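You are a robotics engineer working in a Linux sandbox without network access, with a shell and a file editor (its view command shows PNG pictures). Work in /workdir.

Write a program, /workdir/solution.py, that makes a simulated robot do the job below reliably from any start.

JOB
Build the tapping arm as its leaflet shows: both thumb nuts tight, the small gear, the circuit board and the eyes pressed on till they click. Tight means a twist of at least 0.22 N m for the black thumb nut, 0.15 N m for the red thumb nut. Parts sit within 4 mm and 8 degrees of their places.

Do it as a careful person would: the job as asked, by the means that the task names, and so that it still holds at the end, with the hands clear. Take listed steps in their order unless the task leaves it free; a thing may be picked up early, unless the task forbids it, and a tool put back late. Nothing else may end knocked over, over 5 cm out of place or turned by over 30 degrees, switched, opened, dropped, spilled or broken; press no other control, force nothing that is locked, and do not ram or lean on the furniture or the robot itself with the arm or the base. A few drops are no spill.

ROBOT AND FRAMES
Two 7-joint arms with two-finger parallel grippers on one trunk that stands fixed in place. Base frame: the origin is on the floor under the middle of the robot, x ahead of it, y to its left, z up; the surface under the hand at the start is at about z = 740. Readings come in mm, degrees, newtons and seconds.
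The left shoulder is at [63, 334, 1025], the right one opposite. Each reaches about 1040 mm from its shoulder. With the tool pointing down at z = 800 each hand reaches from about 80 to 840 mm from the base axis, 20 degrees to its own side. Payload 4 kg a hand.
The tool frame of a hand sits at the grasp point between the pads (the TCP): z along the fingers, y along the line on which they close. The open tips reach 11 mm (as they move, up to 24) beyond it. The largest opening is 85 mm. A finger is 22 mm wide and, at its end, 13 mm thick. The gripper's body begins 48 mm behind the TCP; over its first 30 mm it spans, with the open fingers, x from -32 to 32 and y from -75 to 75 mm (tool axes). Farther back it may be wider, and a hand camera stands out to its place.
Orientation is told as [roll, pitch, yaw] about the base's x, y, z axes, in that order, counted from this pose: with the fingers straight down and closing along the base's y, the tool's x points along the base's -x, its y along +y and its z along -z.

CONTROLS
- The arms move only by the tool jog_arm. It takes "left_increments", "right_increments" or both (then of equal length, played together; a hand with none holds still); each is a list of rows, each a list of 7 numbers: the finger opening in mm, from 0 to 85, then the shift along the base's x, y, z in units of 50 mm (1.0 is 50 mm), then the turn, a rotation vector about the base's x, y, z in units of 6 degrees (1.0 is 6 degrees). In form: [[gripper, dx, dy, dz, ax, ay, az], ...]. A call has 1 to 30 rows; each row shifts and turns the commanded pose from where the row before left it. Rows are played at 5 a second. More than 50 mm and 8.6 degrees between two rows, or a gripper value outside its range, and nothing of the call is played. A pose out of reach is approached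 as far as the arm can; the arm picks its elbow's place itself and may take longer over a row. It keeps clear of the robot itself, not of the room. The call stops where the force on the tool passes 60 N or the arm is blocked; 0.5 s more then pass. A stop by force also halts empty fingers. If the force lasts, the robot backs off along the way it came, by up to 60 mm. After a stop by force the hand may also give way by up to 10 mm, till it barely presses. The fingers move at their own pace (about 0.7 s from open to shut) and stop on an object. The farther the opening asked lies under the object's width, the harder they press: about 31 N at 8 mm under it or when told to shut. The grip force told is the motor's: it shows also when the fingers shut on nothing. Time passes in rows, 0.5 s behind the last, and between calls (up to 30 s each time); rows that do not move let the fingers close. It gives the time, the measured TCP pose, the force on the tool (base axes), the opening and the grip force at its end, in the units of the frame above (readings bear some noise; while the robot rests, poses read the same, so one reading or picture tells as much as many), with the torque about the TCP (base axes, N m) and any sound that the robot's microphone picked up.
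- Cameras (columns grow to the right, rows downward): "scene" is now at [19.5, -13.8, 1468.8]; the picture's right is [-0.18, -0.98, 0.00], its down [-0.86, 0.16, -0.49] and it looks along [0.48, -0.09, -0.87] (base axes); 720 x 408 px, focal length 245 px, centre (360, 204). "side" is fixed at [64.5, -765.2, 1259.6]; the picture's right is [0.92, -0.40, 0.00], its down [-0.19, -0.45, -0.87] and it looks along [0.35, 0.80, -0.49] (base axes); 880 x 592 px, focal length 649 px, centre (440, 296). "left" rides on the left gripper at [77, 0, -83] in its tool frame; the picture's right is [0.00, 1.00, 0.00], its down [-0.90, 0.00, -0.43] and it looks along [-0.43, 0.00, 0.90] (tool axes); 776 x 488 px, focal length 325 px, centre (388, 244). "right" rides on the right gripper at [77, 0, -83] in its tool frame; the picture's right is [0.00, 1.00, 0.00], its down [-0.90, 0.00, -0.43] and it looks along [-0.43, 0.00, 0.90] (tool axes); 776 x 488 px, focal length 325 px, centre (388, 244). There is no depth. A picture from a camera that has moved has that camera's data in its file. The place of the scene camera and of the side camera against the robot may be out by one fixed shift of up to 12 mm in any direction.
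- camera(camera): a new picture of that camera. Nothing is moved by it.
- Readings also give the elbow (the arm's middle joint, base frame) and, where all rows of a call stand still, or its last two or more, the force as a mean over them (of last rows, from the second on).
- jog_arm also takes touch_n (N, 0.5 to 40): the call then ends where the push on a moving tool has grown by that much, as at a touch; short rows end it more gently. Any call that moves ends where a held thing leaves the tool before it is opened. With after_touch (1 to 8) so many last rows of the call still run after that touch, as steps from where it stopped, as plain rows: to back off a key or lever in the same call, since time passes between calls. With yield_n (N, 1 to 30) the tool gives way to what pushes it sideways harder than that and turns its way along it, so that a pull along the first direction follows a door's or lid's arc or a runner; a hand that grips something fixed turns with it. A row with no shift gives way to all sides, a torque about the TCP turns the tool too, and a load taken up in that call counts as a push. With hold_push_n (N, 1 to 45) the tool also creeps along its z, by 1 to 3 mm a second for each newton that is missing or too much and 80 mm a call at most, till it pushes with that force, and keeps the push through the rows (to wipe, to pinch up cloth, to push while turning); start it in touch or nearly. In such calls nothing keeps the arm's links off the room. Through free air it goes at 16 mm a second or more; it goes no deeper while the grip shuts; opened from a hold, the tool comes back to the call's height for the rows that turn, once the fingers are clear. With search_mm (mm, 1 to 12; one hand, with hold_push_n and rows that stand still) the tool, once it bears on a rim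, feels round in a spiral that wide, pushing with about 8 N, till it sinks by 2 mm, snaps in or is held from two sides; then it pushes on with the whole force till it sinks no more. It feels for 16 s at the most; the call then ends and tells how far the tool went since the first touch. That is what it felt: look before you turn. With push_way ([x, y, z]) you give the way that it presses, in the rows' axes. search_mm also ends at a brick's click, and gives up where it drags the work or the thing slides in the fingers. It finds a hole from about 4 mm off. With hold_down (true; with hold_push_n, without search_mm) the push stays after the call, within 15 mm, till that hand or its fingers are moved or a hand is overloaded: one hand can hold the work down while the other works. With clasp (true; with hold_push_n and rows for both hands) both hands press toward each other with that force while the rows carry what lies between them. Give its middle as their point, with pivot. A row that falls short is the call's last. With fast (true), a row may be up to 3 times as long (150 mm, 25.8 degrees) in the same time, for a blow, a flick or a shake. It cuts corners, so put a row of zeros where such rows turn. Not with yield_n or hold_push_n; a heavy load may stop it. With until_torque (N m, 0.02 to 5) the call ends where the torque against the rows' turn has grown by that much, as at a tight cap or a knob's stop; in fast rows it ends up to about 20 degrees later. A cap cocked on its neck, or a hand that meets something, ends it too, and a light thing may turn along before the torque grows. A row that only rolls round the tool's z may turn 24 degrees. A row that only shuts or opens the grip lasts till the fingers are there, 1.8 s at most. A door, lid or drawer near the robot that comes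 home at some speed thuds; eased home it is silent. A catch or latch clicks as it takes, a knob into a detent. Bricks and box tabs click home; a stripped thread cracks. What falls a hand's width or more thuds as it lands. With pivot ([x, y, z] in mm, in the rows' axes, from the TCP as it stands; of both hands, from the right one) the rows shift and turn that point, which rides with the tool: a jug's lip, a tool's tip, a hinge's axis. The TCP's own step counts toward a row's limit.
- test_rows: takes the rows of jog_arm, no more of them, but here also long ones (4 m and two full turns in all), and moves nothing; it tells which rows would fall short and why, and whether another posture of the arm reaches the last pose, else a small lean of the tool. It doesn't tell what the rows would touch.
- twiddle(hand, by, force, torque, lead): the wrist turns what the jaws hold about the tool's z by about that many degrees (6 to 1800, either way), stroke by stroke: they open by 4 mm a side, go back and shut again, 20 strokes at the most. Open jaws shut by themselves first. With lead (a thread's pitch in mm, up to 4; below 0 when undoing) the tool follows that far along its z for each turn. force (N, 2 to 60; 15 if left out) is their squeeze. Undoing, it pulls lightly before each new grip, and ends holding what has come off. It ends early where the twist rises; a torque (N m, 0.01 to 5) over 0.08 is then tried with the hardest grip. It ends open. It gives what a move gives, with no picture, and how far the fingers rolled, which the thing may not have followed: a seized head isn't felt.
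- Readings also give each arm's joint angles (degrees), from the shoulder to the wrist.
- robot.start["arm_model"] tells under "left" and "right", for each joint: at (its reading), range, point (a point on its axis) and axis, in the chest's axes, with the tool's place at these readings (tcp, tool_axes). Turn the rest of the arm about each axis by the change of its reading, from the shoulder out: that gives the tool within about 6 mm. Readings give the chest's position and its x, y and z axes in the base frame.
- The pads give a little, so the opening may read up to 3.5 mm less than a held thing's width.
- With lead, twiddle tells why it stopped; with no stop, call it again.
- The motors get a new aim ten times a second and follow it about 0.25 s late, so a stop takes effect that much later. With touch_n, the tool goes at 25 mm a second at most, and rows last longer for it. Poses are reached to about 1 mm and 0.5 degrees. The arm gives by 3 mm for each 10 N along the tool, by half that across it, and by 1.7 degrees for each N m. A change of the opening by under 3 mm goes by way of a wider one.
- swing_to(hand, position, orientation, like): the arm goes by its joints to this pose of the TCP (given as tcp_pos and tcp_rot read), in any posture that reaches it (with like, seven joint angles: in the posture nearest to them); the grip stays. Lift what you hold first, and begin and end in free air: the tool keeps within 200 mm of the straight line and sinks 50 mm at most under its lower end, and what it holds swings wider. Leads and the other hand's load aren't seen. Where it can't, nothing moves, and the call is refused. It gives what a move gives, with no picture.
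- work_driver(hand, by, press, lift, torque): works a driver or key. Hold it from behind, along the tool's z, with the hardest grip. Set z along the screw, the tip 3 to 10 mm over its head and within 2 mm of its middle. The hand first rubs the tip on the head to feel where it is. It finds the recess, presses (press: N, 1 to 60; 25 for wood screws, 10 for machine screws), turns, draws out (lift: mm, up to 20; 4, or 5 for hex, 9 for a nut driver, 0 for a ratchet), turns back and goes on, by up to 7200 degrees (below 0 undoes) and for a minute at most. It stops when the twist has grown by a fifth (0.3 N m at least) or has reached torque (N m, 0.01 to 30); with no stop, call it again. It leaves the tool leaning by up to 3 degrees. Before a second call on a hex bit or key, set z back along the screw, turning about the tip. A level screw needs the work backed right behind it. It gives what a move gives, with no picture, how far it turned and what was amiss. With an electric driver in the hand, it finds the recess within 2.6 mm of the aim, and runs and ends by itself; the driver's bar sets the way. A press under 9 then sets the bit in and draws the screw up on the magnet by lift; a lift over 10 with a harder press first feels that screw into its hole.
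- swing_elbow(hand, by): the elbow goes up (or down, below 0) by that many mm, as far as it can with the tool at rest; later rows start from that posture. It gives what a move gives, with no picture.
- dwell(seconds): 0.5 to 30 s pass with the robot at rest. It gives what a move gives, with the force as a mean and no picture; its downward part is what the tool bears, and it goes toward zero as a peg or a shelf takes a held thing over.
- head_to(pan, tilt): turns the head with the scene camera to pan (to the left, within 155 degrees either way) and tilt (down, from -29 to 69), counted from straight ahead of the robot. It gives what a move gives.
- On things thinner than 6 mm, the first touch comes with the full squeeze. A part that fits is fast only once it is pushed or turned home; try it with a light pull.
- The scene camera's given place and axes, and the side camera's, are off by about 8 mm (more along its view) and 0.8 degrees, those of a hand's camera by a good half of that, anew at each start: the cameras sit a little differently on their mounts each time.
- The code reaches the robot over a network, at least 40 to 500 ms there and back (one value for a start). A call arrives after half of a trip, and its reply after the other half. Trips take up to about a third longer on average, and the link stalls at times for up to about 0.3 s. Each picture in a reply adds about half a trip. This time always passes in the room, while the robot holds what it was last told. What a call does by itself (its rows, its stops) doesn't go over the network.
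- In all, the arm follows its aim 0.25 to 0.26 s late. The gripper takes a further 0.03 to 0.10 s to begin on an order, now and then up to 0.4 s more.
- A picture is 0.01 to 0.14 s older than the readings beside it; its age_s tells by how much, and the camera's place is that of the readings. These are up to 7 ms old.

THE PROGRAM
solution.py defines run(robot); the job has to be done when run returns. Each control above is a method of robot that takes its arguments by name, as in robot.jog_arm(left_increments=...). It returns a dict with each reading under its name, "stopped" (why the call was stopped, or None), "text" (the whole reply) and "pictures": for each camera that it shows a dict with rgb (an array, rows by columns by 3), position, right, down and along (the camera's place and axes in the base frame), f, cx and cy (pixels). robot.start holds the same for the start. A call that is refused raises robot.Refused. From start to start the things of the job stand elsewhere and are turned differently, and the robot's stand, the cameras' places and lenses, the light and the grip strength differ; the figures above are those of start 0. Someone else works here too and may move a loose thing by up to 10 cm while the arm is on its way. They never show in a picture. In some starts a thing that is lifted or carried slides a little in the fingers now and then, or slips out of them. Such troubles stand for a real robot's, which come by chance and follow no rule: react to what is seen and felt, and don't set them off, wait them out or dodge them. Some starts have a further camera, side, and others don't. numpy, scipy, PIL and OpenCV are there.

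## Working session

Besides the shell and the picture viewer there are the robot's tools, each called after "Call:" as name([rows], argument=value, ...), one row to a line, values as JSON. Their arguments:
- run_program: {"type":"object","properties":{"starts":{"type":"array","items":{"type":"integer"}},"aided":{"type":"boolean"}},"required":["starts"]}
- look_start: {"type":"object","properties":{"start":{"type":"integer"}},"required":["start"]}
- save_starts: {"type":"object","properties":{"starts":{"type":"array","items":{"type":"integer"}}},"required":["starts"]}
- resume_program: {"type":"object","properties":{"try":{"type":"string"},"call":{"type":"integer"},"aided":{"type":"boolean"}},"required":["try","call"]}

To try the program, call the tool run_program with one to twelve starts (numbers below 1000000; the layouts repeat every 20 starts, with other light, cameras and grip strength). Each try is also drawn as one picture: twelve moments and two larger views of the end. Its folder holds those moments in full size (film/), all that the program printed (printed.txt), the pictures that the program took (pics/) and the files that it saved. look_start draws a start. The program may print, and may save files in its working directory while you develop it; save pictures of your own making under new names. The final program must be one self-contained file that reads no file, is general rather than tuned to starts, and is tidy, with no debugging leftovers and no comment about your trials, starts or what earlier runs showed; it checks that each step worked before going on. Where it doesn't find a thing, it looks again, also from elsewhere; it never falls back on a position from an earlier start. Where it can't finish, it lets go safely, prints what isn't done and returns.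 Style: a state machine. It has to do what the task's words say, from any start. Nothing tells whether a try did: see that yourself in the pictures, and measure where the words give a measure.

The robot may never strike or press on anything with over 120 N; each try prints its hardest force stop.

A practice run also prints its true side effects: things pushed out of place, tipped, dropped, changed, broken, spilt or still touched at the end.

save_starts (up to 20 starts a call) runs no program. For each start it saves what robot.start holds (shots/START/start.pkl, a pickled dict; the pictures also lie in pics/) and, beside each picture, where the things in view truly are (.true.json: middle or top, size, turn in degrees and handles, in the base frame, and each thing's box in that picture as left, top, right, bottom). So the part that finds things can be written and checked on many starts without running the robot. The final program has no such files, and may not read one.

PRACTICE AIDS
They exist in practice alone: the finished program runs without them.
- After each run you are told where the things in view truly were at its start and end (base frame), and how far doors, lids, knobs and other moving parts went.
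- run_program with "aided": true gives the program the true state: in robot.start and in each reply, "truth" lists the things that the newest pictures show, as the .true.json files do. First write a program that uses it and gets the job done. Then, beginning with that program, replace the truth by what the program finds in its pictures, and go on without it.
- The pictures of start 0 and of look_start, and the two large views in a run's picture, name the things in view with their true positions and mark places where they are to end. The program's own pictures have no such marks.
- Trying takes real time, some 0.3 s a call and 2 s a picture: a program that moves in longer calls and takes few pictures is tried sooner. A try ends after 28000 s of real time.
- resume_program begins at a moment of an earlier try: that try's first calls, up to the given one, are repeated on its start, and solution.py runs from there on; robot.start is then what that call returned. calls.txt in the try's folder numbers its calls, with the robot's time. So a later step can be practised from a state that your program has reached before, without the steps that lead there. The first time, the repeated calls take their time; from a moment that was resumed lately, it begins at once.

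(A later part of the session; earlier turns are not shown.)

```bash
cd /workdir && ls && wc -l src/*
```

```text
dev
pics
runs
shots
solution.py
src
start0
   10 src/00_head.py
  193 src/10_geom.py
  147 src/20_kit.py
  162 src/30_space.py
  170 src/35_plan.py
  125 src/40_arm.py
  152 src/50_view.py
  171 src/55_colour.py
  243 src/58_place.py
  417 src/60_job.py
 1790 total
```

```bash
cd /workdir && cat src/00_head* src/10_geom* src/20_kit*
```

```text
import dataclasses
import functools
import itertools
import math
import re

import cv2
import numpy as np
from scipy.optimize import linear_sum_assignment
from scipy.spatial.transform import Rotation
# --------------------------------------------------------------------------
# Frames and solids (mm and degrees; a pose is a 4 x 4 matrix)
# --------------------------------------------------------------------------

def pose(position=(0, 0, 0), axes=None, yaw=0.0):
    T = np.eye(4)
    c, s = math.cos(math.radians(yaw)), math.sin(math.radians(yaw))
    T[:3, :3] = [[c, -s, 0], [s, c, 0], [0, 0, 1]] if axes is None else axes
    T[:3, 3] = position
    return T


def turn(rotation_vector):
    return Rotation.from_rotvec(np.radians(rotation_vector)).as_matrix()


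def turn_between(A, B):
    """Rotation vector (base axes) that takes the axes of pose A to those of B."""
    return np.degrees(Rotation.from_matrix(B[:3, :3] @ A[:3, :3].T).as_rotvec())


def inverse(T):
    return pose(-T[:3, :3].T @ T[:3, 3], T[:3, :3].T)


def apply(T, points):
    return np.asarray(points, float) @ T[:3, :3].T + T[:3, 3]


def shifted(T, by):
    return pose(T[:3, 3] + by, T[:3, :3])


def nudged(T, six):
    """T after a shift (first three) and a turn (last three) in its own axes."""
    return T @ pose(six[:3], turn(six[3:]))


def yaw_of(T):
    return math.degrees(math.atan2(T[1, 0], T[0, 0]))


def tilt_of(T):
    return math.degrees(math.acos(np.clip(T[2, 2], -1, 1)))


def wrap(angle, period=360.0):
    return (angle + period / 2) % period - period / 2


def unit(v):
    v = np.asarray(v, float)
    return v / np.maximum(np.linalg.norm(v, axis=-1, keepdims=True), 1e-9)


def circle(radius, centre=(0, 0)):
    count = int(np.clip(radius * 5 + 0.37, 20, 64))
    a = np.arange(count) * 2 * np.pi / count
    return np.c_[np.cos(a), np.sin(a)] * radius + centre


def rectangle(length, width, centre=(0, 0)):
    return np.array([[-1, -1], [1, -1], [1, 1], [-1, 1]]) * [length / 2, width / 2] + centre


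def star(teeth, tip, root, tip_share, root_share):
    """Outline of a gear or a thumb nut, with a tooth on the x axis."""
    a = np.array([-tip_share / 2, tip_share / 2, 0.5 - root_share / 2, 0.5 + root_share / 2])
    a = (np.arange(teeth)[:, None] + a).ravel() * 2 * np.pi / teeth
    return np.c_[np.cos(a), np.sin(a)] * np.tile([tip, tip, root, root], teeth)[:, None]


def along_outline(outline, z, step):
    """Points on a closed outline at height z, their tangents and outward normals."""
    points, tangents = [], []
    for a, b in zip(outline, np.roll(outline, -1, 0)):
        count = max(1, int(np.linalg.norm(b - a) / step + 0.37))
        points.append(a + (b - a) * ((np.arange(count) + 0.5) / count)[:, None])
        tangents.append(np.tile(unit(b - a), (count, 1)))
    p, t = np.vstack(points), np.vstack(tangents)
    zero = np.zeros(len(p))
    return np.c_[p, zero + z], np.c_[t, zero], np.c_[t[:, 1], -t[:, 0], zero]


class Solid:
    """An upright box or cylinder. `edges` names those that show in a picture:
    t for the top rim, b for the bottom rim, s for the sides."""

    def __init__(self, round_, centre, half, colour, edges):
        self.round, self.colour, self.edges = round_, colour, edges
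        self.centre, self.half = np.array(centre, float), np.array(half, float)

    def outline(self):
        if self.round:
            return circle(self.half[0], self.centre[:2])
        return rectangle(*(2 * self.half[:2]), self.centre[:2])

    def corners(self):
        rim = self.outline()
        return np.vstack([np.c_[rim, np.full(len(rim), self.centre[2] + s * self.half[2])]
                          for s in (-1, 1)])

    def distance(self, points):
        """Signed distance of points from the surface."""
        p = points - self.centre
        if self.round:
            q = np.stack([np.hypot(p[..., 0], p[..., 1]), np.abs(p[..., 2])], -1) - self.half[1:]
        else:
            q = np.abs(p) - self.half
        return np.sqrt((np.maximum(q, 0) ** 2).sum(-1)) + np.minimum(q.max(-1), 0)

    def hides(self, points, eye, swell):
        """Which points the solid, grown by `swell`, hides from the eye."""
        p, d, half = points - self.centre, eye - points, self.half + swell
        d = np.where(np.abs(d) < 1e-9, 1e-9, d)
        ta, tb = (-half - p) / d, (half - p) / d
        enter, leave = np.minimum(ta, tb).max(1), np.maximum(ta, tb).min(1)
        if self.round:
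            a, b = (d[:, :2] ** 2).sum(1), (p[:, :2] * d[:, :2]).sum(1)
            root = np.sqrt(np.maximum(b * b - a * ((p[:, :2] ** 2).sum(1) - half[0] ** 2), 0))
            enter, leave = np.maximum(enter, (-b - root) / a), np.minimum(leave, (-b + root) / a)
        return (leave > np.maximum(enter, 0)) & (enter < 1)


def box(length, width, z0, z1, colour, at=(0, 0), edges="tbs"):
    return Solid(False, (*at, (z0 + z1) / 2), (length / 2, width / 2, (z1 - z0) / 2), colour, edges)


def cylinder(diameter, z0, z1, colour, at=(0, 0), edges="tbs"):
    radius = diameter / 2
    return Solid(True, (*at, (z0 + z1) / 2), (radius, radius, (z1 - z0) / 2), colour, edges)


class Shape:
    """Solids plus marks: level outlines (holes, labels, teeth) as (outline, z)."""

    def __init__(self, solids, marks=(), step=1.5):
        self.solids, self.step = solids, step
        self.corners = np.vstack([s.corners for s in solids])
        self.low, self.high = self.corners.min(0), self.corners.max(0)
        self.radius = np.hypot(*self.corners[:, :2].T).max()
        self.middle = (self.low + self.high) / 2
        rims = []
        for s in solids:
            for key, side in (("t", 1), ("b", -1)):
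                if key in s.edges:
                    p, t, out = along_outline(s.outline(), s.centre[2] + side * s.half[2], step)
                    rims.append((p, t, 0.3 * (out - [0, 0, side])))
        for outline, z in marks:
            p, t, _ = along_outline(outline, z, step)
            rims.append((p, t, np.tile([0, 0, 0.3], (len(p), 1))))
        self.rims = rims

    def edges(self, eye):
        """Edge points as seen from the eye, their tangents, and a point just off each."""
        found = list(self.rims)
        for s in self.solids:
            if "s" not in s.edges:
                continue
            feet = s.outline()
            if s.round:
                way = eye[:2] - s.centre[:2]
                spread = math.acos(min(1.0, s.half[0] / max(np.linalg.norm(way), 1e-9)))
                a = math.atan2(way[1], way[0]) + np.array([spread, -spread])
                feet = s.centre[:2] + s.half[0] * np.c_[np.cos(a), np.sin(a)]
            count = max(1, int(2 * s.half[2] / self.step + 0.37))
            z = s.centre[2] + s.half[2] * ((2 * np.arange(count) + 1) / count - 1)
            p = np.c_[np.repeat(feet, count, 0), np.tile(z, len(feet))]
            found.append((p, np.tile([0.0, 0, 1], (len(p), 1)), 0.3 * unit((p - s.centre) * [1, 1, 0])))
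        p, t, off = (np.vstack(column) for column in zip(*found))
        return p, t, p + off

    def underside(self):
        """Points all over the bottom of each solid."""
        grid = np.mgrid[self.low[0]:self.high[0]:4, self.low[1]:self.high[1]:4].reshape(2, -1).T
        layers = [(s, np.c_[grid, np.full(len(grid), s.centre[2] - s.half[2])]) for s in self.solids]
        return np.vstack([self.corners[::2]] + [points[s.distance(points) < 0.1] for s, points in layers])

    def distance(self, points):
        return np.min([s.distance(points) for s in self.solids], 0)

    def hides(self, points, eye, swell=0.0):
        return np.any([s.hides(points, eye, swell) for s in self.solids], 0)


def hidden(points, eye, bodies, swell=1.0):
    """Which points (base frame) lie behind the bodies, each a (shape, pose)."""
    behind = np.zeros(len(points), bool)
    for shape, T in bodies:
        behind |= shape.hides(apply(inverse(T), points), apply(inverse(T), eye), swell)
    return behind


# --------------------------------------------------------------------------
# The kit and the workplace. Every shape stands on z = 0 of its own frame.
# --------------------------------------------------------------------------

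TABLE = 740.0
PLATE = 18.0
POST, FORK, SOCKET, CUP = (-65, 20), (5, 20), (80, 47.7), (90, -40)
MOTOR_BAY, BATTERY_BAY = (-65, -17), (12, -40)
POST_TOP = 92.0


def cradle(at, length, width, gap, top, wall=2.7):
    stub = (length - gap) / 2
    ends = [box(wall, width + 2 * wall, PLATE, top, "black", (at[0] + s * (length + wall) / 2, at[1]))
            for s in (-1, 1)]
    return ends + [box(stub, wall, PLATE, top, "black",
                       (at[0] + s * (gap + stub) / 2, at[1] + r * (width + wall) / 2))
                   for s in (-1, 1) for r in (-1, 1)]


BASE = Shape([
    box(239.4, 139.5, 0.5, 17.4, "grey", edges="tb"),
    cylinder(7.8, PLATE, 89, "steel", POST, "s"), cylinder(6, 89, POST_TOP, "steel", POST, ""),
    box(9.2, 31.4, PLATE, 57.3, "black", FORK),
    *(box(9.2, 4.6, 57.3, 66, "black", (FORK[0], FORK[1] + s * 13.4)) for s in (-1, 1)),
    box(43, 14, PLATE, 22, "black", SOCKET), cylinder(31.9, PLATE, 33.5, "purple", (89.5, -39.8)),
    *cradle(MOTOR_BAY, 41.7, 21.7, 22.7, 25.8), *cradle(BATTERY_BAY, 49.7, 27.7, 26.6, 24.9)], step=2.0)

LEAFLET = Shape([box(197 - front, 420, 0, min(265, (front + 3) / 0.545), "paper", (front / 2, 0))
                 for front in range(0, 147, 3)])
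FACE = Shape([box(302, 420, -1, 0, "paper", (151, 0), "t")], step=4.0)
FACE_ON_LEAFLET = pose((-96, 0, 0), turn([0, -61.4, 0]))

BLOCK = Shape([box(36, 36, 0, 40, "brown")], [(circle(6), 40)])

# What stands round the bench, seen from the bench's near left corner.
BENCH_DEPTH = 486
BENCH = Shape([box(BENCH_DEPTH, 1500, -1, 0, "wood", (BENCH_DEPTH / 2, -750), "t")], step=6.0)
SURROUNDINGS = Shape([
    box(430, 600, 0, 88, "white", (255, 324)), cylinder(206, 0, 188, "green", (245, 200)),
    box(430, 300, 0, 340, "white", (255, 520)), box(180, 700, 0, 92, "black", (396, -1146)),
    box(180, 600, 0, 112, "black", (396, -1186)), box(60, 600, 0, 520, "white", (460, -1236)),
    box(230, 600, 0, 10, "black", (148, -1146)), box(100, 2600, 0, 900, "white", (BENCH_DEPTH + 50, -400))])


class Grip:
    """Jaws `width` apart at `point`, closing along `across` (None: any way), their tips
    `floor` above the part's underside and moved `aside` along the pads. A grip that is
    not `firm` only serves to get the part out of a tight place."""

    def __init__(self, width, floor, across=None, point=(0, 0), aside=0.0, firm=True):
        self.width, self.floor, self.across, self.firm = width, floor, across, firm
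        self.point, self.aside = np.array(point, float), aside


class Kind:
    """A sort of part. It serves as well after a turn by `period` (0: any turn)."""

    def __init__(self, shape, period, grips, teeth=0):
        self.shape, self.period, self.grips, self.teeth = shape, period, grips, teeth


def washer(diameter, height, hole, colour, floor):
    shape = Shape([cylinder(diameter, 0, height, colour)], [(circle(hole), height)], 1.0)
    return Kind(shape, 0, [Grip(diameter, floor)])


def toothed(outline, height, hole, colour, width, floor):
    radii = np.hypot(*outline.T)
    marks = [(outline, height), (circle(hole), height)]
    shape = Shape([cylinder(1.6 * radii.max() + 0.4 * radii.min(), 0, height, colour, edges="")], marks, 1.0)
    return Kind(shape, 0, [Grip(width, floor)], len(outline) // 4)


KINDS = {
    "motor": Kind(Shape([box(40, 20, 0, 25, "blue"), cylinder(12, 25, 27, "steel", edges="t"),
                         cylinder(5, 27, 39, "steel", edges="ts")], step=1.0),
                  180, [Grip(40, 10, 0), Grip(20, 10, 90)]),
    "battery": Kind(Shape([box(48, 26, 0, 19, "yellow"), box(38, 18, 18.9, 19.1, "black", edges="")],
                          [(rectangle(38, 18), 19)], 1.0),
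                    180, [Grip(26, 8.5, 90), Grip(48, 8.5, 0)]),
    "board": Kind(Shape([box(50, 26, 0, 8.3, "green"), box(12, 12, 8.3, 9.7, "black", edges="t"),
                         *(cylinder(5, 8.3, 12, "white", (s * 16, 0), "") for s in (-1, 1))], step=1.0),
                  180, [Grip(26, 2, 90), *(Grip(50, 2, 0, aside=aside) for aside in (0, 7, -7))]),
    "small gear": toothed(star(18, 12.1, 9.8, 0.3, 0.3), 13, 2.6, "red", 21, 3),
    "spacer": washer(21, 29, 4.4, "orange", 14),
    "big gear": toothed(star(42, 27.3, 24.9, 0.3, 0.3), 10, 4.35, "white", 51, 2),
    "upper arm": Kind(Shape([box(110, 20, 0, 13, "teal"), *(cylinder(28, 0, 13, "teal", (s * 55, 0)) for s in (-1, 1)),
                             cylinder(6, 13, 38, "steel", (55, 0), "s")], [(circle(4.6, (-55, 0)), 13)], 1.0),
                      360, [Grip(20, 2, 90, (-27, 0)), Grip(20, 2, 90, (-8, 0)), Grip(20, 2, 90, (25, 0), firm=False),
                            Grip(28, 2, 90, (-55, 0), firm=False), Grip(6, 16, None, (55, 0), firm=False)]),
    "ring": washer(24, 9, 4.4, "brass", 2),
    "black nut": toothed(star(8, 17, 13.9, 0.23, 0.37), 14, 4.4, "black", 34, 3),
    "forearm": Kind(Shape([box(75, 20, 0, 14, "white"), cylinder(26, 0, 14, "white", (-37.5, 0)),
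                           cylinder(25, 0, 14, "white", (37.5, 0)), box(18, 52, 0, 13, "white", (7.5, 0)),
                           cylinder(22.4, 13.9, 14.1, "purple", (37.5, 0), ""),
                           *(cylinder(4.5, 13, 20, "steel", (7.5, s * 17), "") for s in (-1, 1))],
                          [(circle(r, (x, 0)), 14) for r, x in ((3.4, -37.5), (5.5, 37.5), (11.2, 37.5))], 1.0),
                    360, [Grip(20, 2, 90, (-15.4, 0)), Grip(52, 2, 90, (7.5, 0)),
                          *(Grip(18, 2, 0, (7.5, s * 24), firm=False) for s in (-1, 1)),
                          *(Grip(25.5, 2, 90, (s * 40, 0), firm=False) for s in (-1, 1))]),
    "tapper": Kind(Shape([cylinder(16, 66, 90, "purple"), cylinder(10, 0, 66, "steel", edges="s")], step=1.0),
                   0, [Grip(16, 70)]),
    "red nut": toothed(star(8, 13, 10.7, 0.22, 0.34), 12, 3.4, "red", 26, 3),
    "eye": Kind(Shape([cylinder(17, 0, 8, "white", edges="bs"), cylinder(13, 8, 12.5, "white", edges=""),
                       cylinder(9.4, 12.5, 13.4, "black", edges="t")], step=1.0), 0, [Grip(17, 2.5)]),
}


@dataclasses.dataclass(eq=False)
class Step:
    """A part and its seat on its parent. Its guide begins `entry` above the seat. It is pressed
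    till it `clicks`, or its thread takes `thread` above the seat and is turned up to `torque`."""

    name: str
    parent: str
    seat: np.ndarray
    entry: float
    clicks: bool = False
    thread: float = 0.0
    lead: float = 0.0
    torque: float = 0.0

    @property
    def rest(self):
        """Between which heights above its seat the part comes to rest when it is just lowered."""
        return self.thread, self.entry - 3 if self.clicks else self.thread


STEPS = [
    Step("battery", "base", pose((*BATTERY_BAY, PLATE)), 7),
    Step("motor", "base", pose((*MOTOR_BAY, PLATE)), 7.5),
    Step("board", "base", pose((*SOCKET, PLATE)), 3.5, clicks=True),
    Step("small gear", "motor", pose((0, 0, 27.5)), 11.5, clicks=True),
    Step("spacer", "base", pose((*POST, PLATE)), 74),
    Step("big gear", "base", pose((*POST, 47)), 45),
    Step("upper arm", "base", pose((POST[0] + 55, POST[1], 57.5)), 34.5),
    Step("ring", "base", pose((*POST, 71)), 21),
    Step("black nut", "base", pose((*POST, 80)), 12, thread=7, lead=1.25, torque=0.3),
    Step("forearm", "upper arm", pose((55, 0, 13.3), yaw=-53.13) @ pose((37.5, 0, 0)), 25),
    Step("tapper", "forearm", pose((37.5, 0, -52)), 66),
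    Step("red nut", "upper arm", pose((55, 0, 27.5)), 10.5, thread=6, lead=1.0, torque=0.21),
    Step("eye", "forearm", pose((7.5, 17, 14)), 6, clicks=True),
    Step("eye", "forearm", pose((7.5, -17, 14)), 6, clicks=True),
]
```

```bash
cd /workdir && cat src/30_space* src/35_plan* src/40_arm*
```

```text
# --------------------------------------------------------------------------
# Where a hand can be. A stance is (x, y, z, yaw, lean): the fingers close along
# a level line and lean about it.
# --------------------------------------------------------------------------

SIDES = {"left": 1, "right": -1}
UPPER_ARM, LOWER_ARM, HAND_LENGTH = 421.0, 314.0, 309.5
MARGINS = (1.5, 3, 5, 8, 12, 20)
UP = np.array([0, 0, 1.0, 0, 0])


def tool_axes(stances):
    stances = np.asarray(stances, float)
    turns = Rotation.from_euler("yz", stances[..., [4, 3]], degrees=True)
    return turns.as_matrix() * [-1, 1, -1]


def tool_pose(stance):
    return pose(stance[:3], tool_axes(stance))


def stance_of(tool, near_yaw):
    yaw = near_yaw + wrap(math.degrees(math.atan2(-tool[0, 1], tool[1, 1])) - near_yaw)
    return np.r_[tool[:3, 3], yaw, math.degrees(math.atan2(tool[2, 0], -tool[2, 2]))]


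def tip_reach(opening):
    """How far the finger tips stand beyond the TCP."""
    return math.sqrt(57.0 ** 2 - (opening / 2 - 5.7) ** 2) - 32.65


def skin(xs, ys, zs, step):
    axes = [np.linspace(a, b, max(2, math.ceil((b - a) / step) + 1)) for a, b in (xs, ys, zs)]
    grid = np.stack(np.meshgrid(*axes), -1).reshape(-1, 3)
    return grid[((grid == grid.min(0)) | (grid == grid.max(0))).any(1)]


def finger_boxes(opening):
    reach, half = tip_reach(opening), opening / 2
    one = [((-11, 11), (half, half + 14), (reach - 38, reach)),
           ((-20, 20), (half + 2, half + 30), (reach - 60, reach - 36)),
           ((-14, 14), (max(half + 30, 45), max(half + 34, 72)), (-80, -18))]
    return one + [(xs, (-ys[1], -ys[0]), zs) for xs, ys, zs in one]


HAND_BOXES = [((-32, 32), (-45, 45), (-80, -48)), ((-60, -35), (-30, 30), (-105, -70)),
              ((55, 105), (-20, 20), (-108, -62)), ((30, 85), (-47, 47), (-150, -122))]
WRIST = np.vstack([np.c_[circle(46), np.full(64, z)][::3] for z in range(-80, -370, -20)])


@functools.lru_cache(None)
def hand_points(opening):
    """Points on the hand (tool frame), and which of them are on the finger ends."""
    boxes = finger_boxes(opening)
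    points = np.vstack([skin(*b, 4 if k % 3 == 0 else 7) for k, b in enumerate(boxes)]
                       + [skin(*b, 9) for b in HAND_BOXES] + [WRIST])
    return points, points[:, 2] > tip_reach(opening) - 35


def shoulder_of(side):
    return np.array([60.0, 330.0 * SIDES[side], 1025.0])


def wrist_from_shoulder(side, stances):
    stances = np.asarray(stances, float)
    return stances[..., :3] - HAND_LENGTH * tool_axes(stances)[..., 2] - shoulder_of(side)


def twist_of(side, stances):
    """Roll of the last joint with the elbow up; its stops lie near 0 and 360."""
    way = wrist_from_shoulder(side, stances)
    return np.asarray(stances)[..., 3] - np.degrees(np.arctan2(way[..., 1], way[..., 0]))


def unwound(side, stances):
    """The same stances, with the yaw counted so that it lies between the stops."""
    stances = np.array(stances, float)
    stances[..., 3] -= 360 * (twist_of(side, stances) // 360)
    return stances


def strain(side, stances, slack=0.0):
    """0 for easy stances, more toward the arm's limits, infinite beyond them."""
    way = wrist_from_shoulder(side, stances)
    span, spare = np.linalg.norm(way, axis=-1), 180 - np.abs(twist_of(side, stances) - 180)
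    cost = (np.clip((330 - span) / 75, 0, None) ** 2 + np.clip((span - 670) / 55, 0, None) ** 2
            + np.clip((45 - spare) / 35, 0, None) ** 2)
    possible = (span > 257 - slack) & (span < 730 + slack / 3) & (spare > 18 - 2 * slack) & (way[..., 0] > 40)
    return np.where(possible, cost, np.inf)


class Relief:
    """The heights of all that stands on and round the bench, a cell to the mm."""

    CORNER, SIZE = np.array([-100, -1000]), np.array([1400, 2000])

    def __init__(self, bodies):
        corners = [apply(T, solid.corners) for shape, T in bodies for solid in shape.solids]
        self.patches = sorted(((c[:, 2].max(), c[:, :2]) for c in corners), key=lambda patch: patch[0])
        self.grown = {}

    def heights(self, points, margin):
        """The highest thing within `margin` of each point, seen from above."""
        if margin not in self.grown:
            cells = np.zeros(self.SIZE[::-1], np.uint16)
            for top, outline in self.patches:
                wide = (outline[:, None] + margin * circle(1.0)).reshape(-1, 2) - self.CORNER
                cv2.fillConvexPoly(cells, cv2.convexHull(np.rint(wide).astype(np.int32)), int(top * 10))
            self.grown[margin] = cells
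        cell = np.clip((points[..., :2] - self.CORNER + 0.5).astype(int), 0, self.SIZE - 1)
        return self.grown[margin][cell[..., 1], cell[..., 0]] / 10

    def clearance(self, stances, opening, load=None, margins=MARGINS):
        """For each stance the widest of the margins that hand and load keep."""
        stances = np.atleast_2d(stances)
        local, on_finger = hand_points(round(opening))
        if load is not None:
            local, on_finger = np.vstack([local, load]), np.r_[on_finger, np.zeros(len(load), bool)]
        points = local @ tool_axes(stances).transpose(0, 2, 1) + stances[:, None, :3]
        widest = np.zeros(len(stances))
        open_ = np.flatnonzero((points[..., 2] - np.where(on_finger, 0.5, 6)).min(1) > TABLE)
        for margin in margins:
            gap = np.where(on_finger, 0.5, min(margin, 10))
            open_ = open_[(points[open_, :, 2] - gap > self.heights(points[open_], margin)).all(1)]
            widest[open_] = margin
        return widest


def between(a, b, step=15.0):
    count = math.ceil(max(np.linalg.norm((b - a)[:3]), 1.8 * abs(b[3] - a[3]), 3 * abs(b[4] - a[4])) / step)
    return np.linspace(a, b, count + 2)


def at_height(stance, z):
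    return np.r_[stance[:2], z, stance[3:]]


def find_route(side, start, goal, relief, opening, load=None, lowest=0.0):
    """Stances up, across and down to the goal that keep clear of everything, or None."""
    middle = (start + goal) / 2
    nearer = shoulder_of(side)[0] + 260
    bends = [[]] + [[np.r_[middle[0] - back, middle[1:]]] for back in (70, 140, -70)]
    bends += [[np.r_[max(nearer, s[0] - back), s[1:]] for s in (start, goal)] for back in (100, 200)]
    bends += [[np.r_[start[:3], goal[3:]]], [np.r_[goal[:3], start[3:]]]]
    bends += [[np.r_[x, s[1:]], np.r_[x, s[1:3], goal[3:]], np.r_[x, goal[1:]]]
              for s in (start, middle) for x in (nearer + 40, nearer + 140, nearer + 260)]
    floor = max(min(start[2], goal[2]), lowest)
    slack = next((s for s in (5, 10, 20) if np.isfinite(strain(side, start, s - 2))), 40)
    options = [(rise + 45 * k ** 0.5, floor + rise, bend) for k, bend in enumerate(bends)
               for rise in (0, 20, 40, 65, 90, 120, 160, 220, 290)]
    for margin in (20, 8, 3):
        for _, z, bend in sorted(options, key=lambda option: option[0]):
            legs = [at_height(start, max(z, start[2])), *(at_height(b, z) for b in bend),
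                    at_height(goal, max(z, goal[2]))]
            stances = np.vstack([between(a, b) for a, b in zip(legs, legs[1:])])
            if not np.isfinite(strain(side, stances, slack)).all():
                continue
            if all(relief.clearance(part, opening, load, (margin,)).all() for part in (stances[::4], stances)):
                return legs + [goal]
    return None


# --------------------------------------------------------------------------
# Choosing a hand and a grasp
# --------------------------------------------------------------------------

LEANS = (0, 8, -8, 16, -16, 24, -24, 32, 40)
PLAY_AT_PICK, PLAY_AT_PLACE = 12.0, 8.0
HOVER, ABOVE_ENTRY = 55.0, 16.0
CRAMP = {0: np.inf, 1.5: 6.0, 3: 2.5, 5: 1.2, 8: 0.6, 12: 0.25, 20: 0.0}


@dataclasses.dataclass
class Grasp:
    cost: float
    side: str
    grip: Grip
    pick: np.ndarray
    place: np.ndarray


def grip_stance(grip, T, yaw, lean):
    """The stance in which the jaws hold the upright part at T."""
    a = math.radians(lean)
    pinch = apply(T, [*grip.point, grip.floor + 11 * abs(math.sin(a)) + 12 * math.cos(a)])
    offset = tool_axes([0, 0, 0, yaw, lean]) @ [0, 0, 12 - tip_reach(grip.width)]
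    return np.r_[pinch + offset + apply(pose(yaw=yaw), (grip.aside, 0, 0)), yaw, lean]


def stance_costs(side, stances, relief, opening):
    """How hard each stance is for the arm, and how cramped for the hand."""
    cost = strain(side, stances) + strain(side, stances + 28 * UP)
    easy = np.isfinite(cost)
    if easy.any():
        cost[easy] += [CRAMP[margin] for margin in relief.clearance(stances[easy], opening)]
    return cost


def grip_options(side, kind, grip, T, lean, relief, play):
    """Stances for this grip, and what each costs."""
    yaws = np.arange(0, 360, 15) if grip.across is None else grip.across + np.array([-90, 90])
    stances = unwound(side, [grip_stance(grip, T, yaw_of(T) + yaw, lean) for yaw in yaws])
    cost = stance_costs(side, stances, relief, grip.width + play)
    if kind.period and lean:
        points, on_finger = hand_points(round(grip.width))
        for k in np.flatnonzero(np.isfinite(cost)):
            if kind.shape.distance(apply(inverse(T) @ tool_pose(stances[k]), points[~on_finger])).min() < 5:
                cost[k] = np.inf
    return stances, cost


class Planner:
    """Plans how one part gets to its seat. Grasps like those that have failed count as dearer."""

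    def __init__(self, part, relief, seat):
        self.part, self.kind, self.relief, self.seat = part, part.kind, relief, seat
        self.known = {}

    def options(self, side, grip, T, lean, play):
        key = side, grip, T.tobytes(), lean, play
            self.known[key] = grip_options(side, self.kind, grip, T, lean, self.relief, play)

    def grasps(self, source, target):
        """The ways to carry the part from `source` to `target`, the best first."""
        fitting, found = target is self.seat, []
        grips = [(rank, grip) for rank, grip in enumerate(self.kind.grips) if grip.firm or not fitting]
        leans = (0,) if fitting and self.part.step.thread else LEANS
        for side, (rank, grip), lean in itertools.product(SIDES, grips, leans):
            picks, pick_cost = self.options(side, grip, source, lean, PLAY_AT_PICK)
            pick_cost = pick_cost + strain(side, picks + HOVER * UP) / 4
            if not np.isfinite(pick_cost).any():
                continue
            places, place_cost = self.options(side, grip, target, lean, PLAY_AT_PLACE)
            for failed in self.part.failures:
                if failed.side == side and failed.grip is grip:
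                    pick_cost = pick_cost + 0.5 + (np.abs(picks - failed.pick)[:, 3:].max(1) < 20)
            cost = pick_cost[:, None] + place_cost + np.abs(picks[:, None, 3] - places[:, 3]) / 400
            if self.kind.period == 360:
                cost[~np.eye(len(cost), dtype=bool)] = np.inf
            cost += abs(lean) / 10 + 0.5 * rank + max(0, -SIDES[side] * source[1, 3]) / 120
            for i, j in zip(*np.unravel_index(np.argsort(cost, None)[:3], cost.shape)):
                if np.isfinite(cost[i, j]):
                    found.append(Grasp(cost[i, j], side, grip, picks[i], places[j]))
        return sorted(found, key=lambda grasp: grasp.cost)

    def best(self, source, target):
        """The best of them for which there is a clear route, or None."""
        rise = (self.part.step.entry if target is self.seat else 0) + ABOVE_ENTRY
        for grasp in self.grasps(source, target)[:12]:
            load = apply(inverse(tool_pose(grasp.pick)) @ source, self.kind.shape.underside)
            if find_route(grasp.side, grasp.pick, grasp.place + rise * UP, self.relief, grasp.grip.width, load):
                return grasp
        return None

    def free_spots(self, bench, count=6):
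        """Poses on the open bench where the part can be set down to be taken anew."""
        radius, spots = self.kind.shape.radius, []
        grid = apply(bench, [(x, y, 0) for x in np.arange(radius + 15, 330, 15) for y in range(-820, -40, 15)])
        for margin in (radius + 35, radius + 20, radius + 8):
            free = grid[self.relief.heights(grid, margin) == 0]
            far = sum(np.linalg.norm(free - T[:3, 3], axis=1) for T in (self.seat, self.part.pose))
            for point in free[np.argsort(far + 2 * np.abs(free[:, 0] - 480))]:
                if len(spots) < count and all(np.linalg.norm(point - spot) > 60 for spot in spots):
                    spots.append(point)
        turns = range(0, self.kind.period or 90, 90)
        return [pose(spot, yaw=yaw_of(self.seat) + turn_) for spot in spots for turn_ in turns]

    def plan(self, bench):
        """The next grasp, and the spot to which it takes the part (None for its seat)."""
        direct = self.best(self.part.pose, self.seat)
        lowest, plan = direct.cost - 3 if direct else np.inf, (direct, None)
        for spot in self.free_spots(bench) if lowest > 5 and not self.part.socket else ():
            first = self.best(self.part.pose, spot)
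            second = first and first.cost < lowest and self.best(spot, self.seat)
            if second and max(first.cost, second.cost + 2) < lowest:
                lowest, plan = max(first.cost, second.cost + 2), (first, spot)
        return plan


def centred(held, grip):
    """A part's pose in the tool frame, once the closing jaws have drawn it to their middle."""
    if grip.across is not None:
        across = held[:3, :3] @ [math.cos(math.radians(grip.across)), math.sin(math.radians(grip.across)), 0]
        askew = np.degrees(np.cross(across, [0, np.sign(across[1]), 0]))
        held = held @ pose((*grip.point, 0)) @ pose(axes=turn(askew @ held[:3, :3])) @ pose((*-grip.point, 0))
    return shifted(held, (0, -apply(held, (*grip.point, grip.floor))[1], 0))


def delivery(kind, held, goal, near_yaw):
    """The stance, with about that yaw, in which the held part comes to stand at the goal."""
    angle = near_yaw - stance_of(goal @ inverse(held), near_yaw)[3]
    if kind.period:
        angle = kind.period * round(angle / kind.period)
    stance = stance_of(goal @ pose(yaw=angle) @ inverse(held), near_yaw)
    stance[:3] += goal[:3, 3] - (tool_pose(stance) @ held)[:3, 3]
    return stance


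def best_delivery(grasp, kind, held, goal, relief):
    """The best of all such stances for the part as it now sits in the jaws, or None."""
    yaws = grasp.place[3] + np.arange(0, 360, kind.period or 15)
    stances = unwound(grasp.side, [delivery(kind, held, goal, yaw) for yaw in yaws])
    cost = stance_costs(grasp.side, stances + 1.5 * UP, relief, grasp.grip.width + PLAY_AT_PLACE - 2)
    cost += np.abs(stances[:, 3] - grasp.place[3]) / 30
    return stances[cost.argmin()] if np.isfinite(cost.min()) else None


# --------------------------------------------------------------------------
# Choosing where to look from
# --------------------------------------------------------------------------

LENS = np.array([77.0, 0, -83])
SIGHT = unit([-0.3, 0, 0.95])


def viewpoints(side, target, distance, relief, screens, aside=0.0):
    """Stances from which the hand's camera sees the target from that far, the best first.
    The target lies `aside` from the picture's middle."""
    stances = np.array([(0, 0, 0, yaw, lean) for yaw in range(0, 360, 20)
                        for lean in (-30, -18, -6, 6, 18, 30, 42)], float)
    axes = tool_axes(stances)
    sight = distance * SIGHT + [0, aside, 0]
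    stances[:, :3] = target - axes @ (LENS + sight)
    stances = unwound(side, stances)
    cost = strain(side, stances) + np.abs(stances[:, 4] - 10) / 25
    easy = np.isfinite(cost) & ~hidden(target - axes @ sight, target, screens, 15)
    easy[easy] = relief.clearance(stances[easy], 85, margins=(20,)) > 0
    return stances[easy][np.argsort(cost[easy])]


# --------------------------------------------------------------------------
# Moving an arm
# --------------------------------------------------------------------------

HOMES = {side: unwound(side, (370, 330 * sign, 1130, 70 * sign, 0)) for side, sign in SIDES.items()}


class Arm:
    """One arm. Every move starts from the measured pose, so no error builds up."""

    def __init__(self, link, side):
        self.link, self.side = link, side
        self.opening = min(85.0, self.width)

    def reading(self, name):
        return self.link.readings[f"{self.side}_{name}"]

    @property
    def width(self):
        return self.reading("width")

    @property
    def tool(self):
        axes = Rotation.from_euler("xyz", self.reading("tcp_rot"), degrees=True).as_matrix()
        return pose(self.reading("tcp_pos"), axes * [-1, 1, -1])

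    @property
    def stance(self):
        stance = stance_of(self.tool, 0.0)
        twist = 180 - SIDES[self.side] * self.reading("joint angles")[6]
        return stance_of(self.tool, stance[3] + twist - twist_of(self.side, stance))

    @property
    def wound_up(self):
        """Whether the arm has drifted far from its elbow-up posture."""
        return np.abs(self.reading("joint angles"))[[0, 2, 4]].max() > 95

    def waypoints(self, stances, pace):
        """Poses along straight legs through the stances; long legs ease in and out."""
        poses, start = [self.tool], self.stance
        for end in stances:
            askew = turn_between(tool_pose(start), poses[-1])
            angle = np.hypot(*(end - start)[3:]) + np.linalg.norm(askew)
            count = max(1, math.ceil(np.linalg.norm((end - start)[:3]) / pace), math.ceil(angle / 7.8))
            eased = pace > 15 and count > 1
            shares = np.cumsum([0.3, 0.7] + [1] * (count - 1) + [0.7, 0.3] if eased else [1] * count)
            for share in shares / shares[-1]:
                stance = start + (end - start) * share
                poses.append(pose(stance[:3], turn(askew * (1 - share)) @ tool_axes(stance)))
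            start = end
        return poses[1:]

    def rows(self, poses):
        return [np.r_[self.opening, (b[:3, 3] - a[:3, 3]) / 50, turn_between(a, b) / 6].tolist()
                for a, b in zip([self.tool] + poses, poses)]

    def reaches(self, stances):
        poses = self.waypoints(stances, 40)
        rows = self.rows(poses[::-math.ceil(len(poses) / 30)][::-1])
        return "fall short" not in self.link.call("test_rows", **{f"{self.side}_increments": rows})["text"]

    def play(self, rows, **options):
        """Plays the rows; tells why they stopped, if they did."""
        for k in range(0, len(rows), 30):
            chunk = [[float(value) for value in row] for row in rows[k:k + 30]]
            stopped = self.link.call("jog_arm", **{f"{self.side}_increments": chunk}, **options)["stopped"]
            if stopped:
                return stopped
        return None

    def still(self, count=1):
        return [[self.opening, 0, 0, 0, 0, 0, 0]] * count

    def move(self, *stances, opening=None, pace=40.0, rest=0, **options):
        if opening is not None:
            self.opening = float(np.clip(opening, 0, 85))
        stopped = self.play(self.rows(self.waypoints(stances, pace)) + self.still(rest), **options)
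        error = np.abs(self.stance - stances[-1])
        return stopped or ("the hand fell short" if error[:3].max() > 6 or error[4] > 4 else None)

    def shift(self, by, pace=20.0, **options):
        """A plain shift that leaves the hand's turn alone."""
        count = max(1, math.ceil(np.linalg.norm(by) / pace))
        return self.play([[self.opening, *np.divide(by, 50 * count), 0, 0, 0]] * count, **options)

    def home_in(self, stance, tolerance=0.4, tries=4, **options):
        """Repeats a small move until the hand stands right, seen from above."""
        for _ in range(tries):
            stopped = self.move(stance, pace=8, **options)
            if stopped or np.hypot(*(self.stance - stance)[:2]) < tolerance:
                return stopped
        return None

    def swing_home(self):
        """From free air into an elbow-up posture in front of the shoulder."""
        x, y, z, yaw, _ = HOMES[self.side].tolist()
        return self.link.call("swing_to", hand=self.side, position=[x, y, z], orientation=[0, 0, wrap(yaw)],
                              like=[0, 0, 0, 90, 0, 90, 110])["stopped"]

    def set_jaws(self, opening):
        self.opening = float(np.clip(opening, 0, 85))
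        self.play(self.still(2))

    def push(self, newtons, rows=5, **options):
        return self.play(self.still(rows), hold_push_n=newtons, push_way=[0, 0, -1], **options)


class Link:
    """The robot, its newest readings, and the sounds that it has heard."""

    def __init__(self, robot):
        self.robot, self.readings, self.sounds = robot, dict(robot.start), []

    @property
    def clicked(self):
        """Whether a part has clicked home, and has not come off since."""
        return [sound for sound in self.sounds if sound in ("snap", "pop")][-1:] == ["snap"]

    def call(self, control, **arguments):
        reply = getattr(self.robot, control)(**arguments)
        self.readings.update(reply)
        self.sounds += re.findall("[a-z]+", str(reply.get("heard") or ""))
        return reply
```

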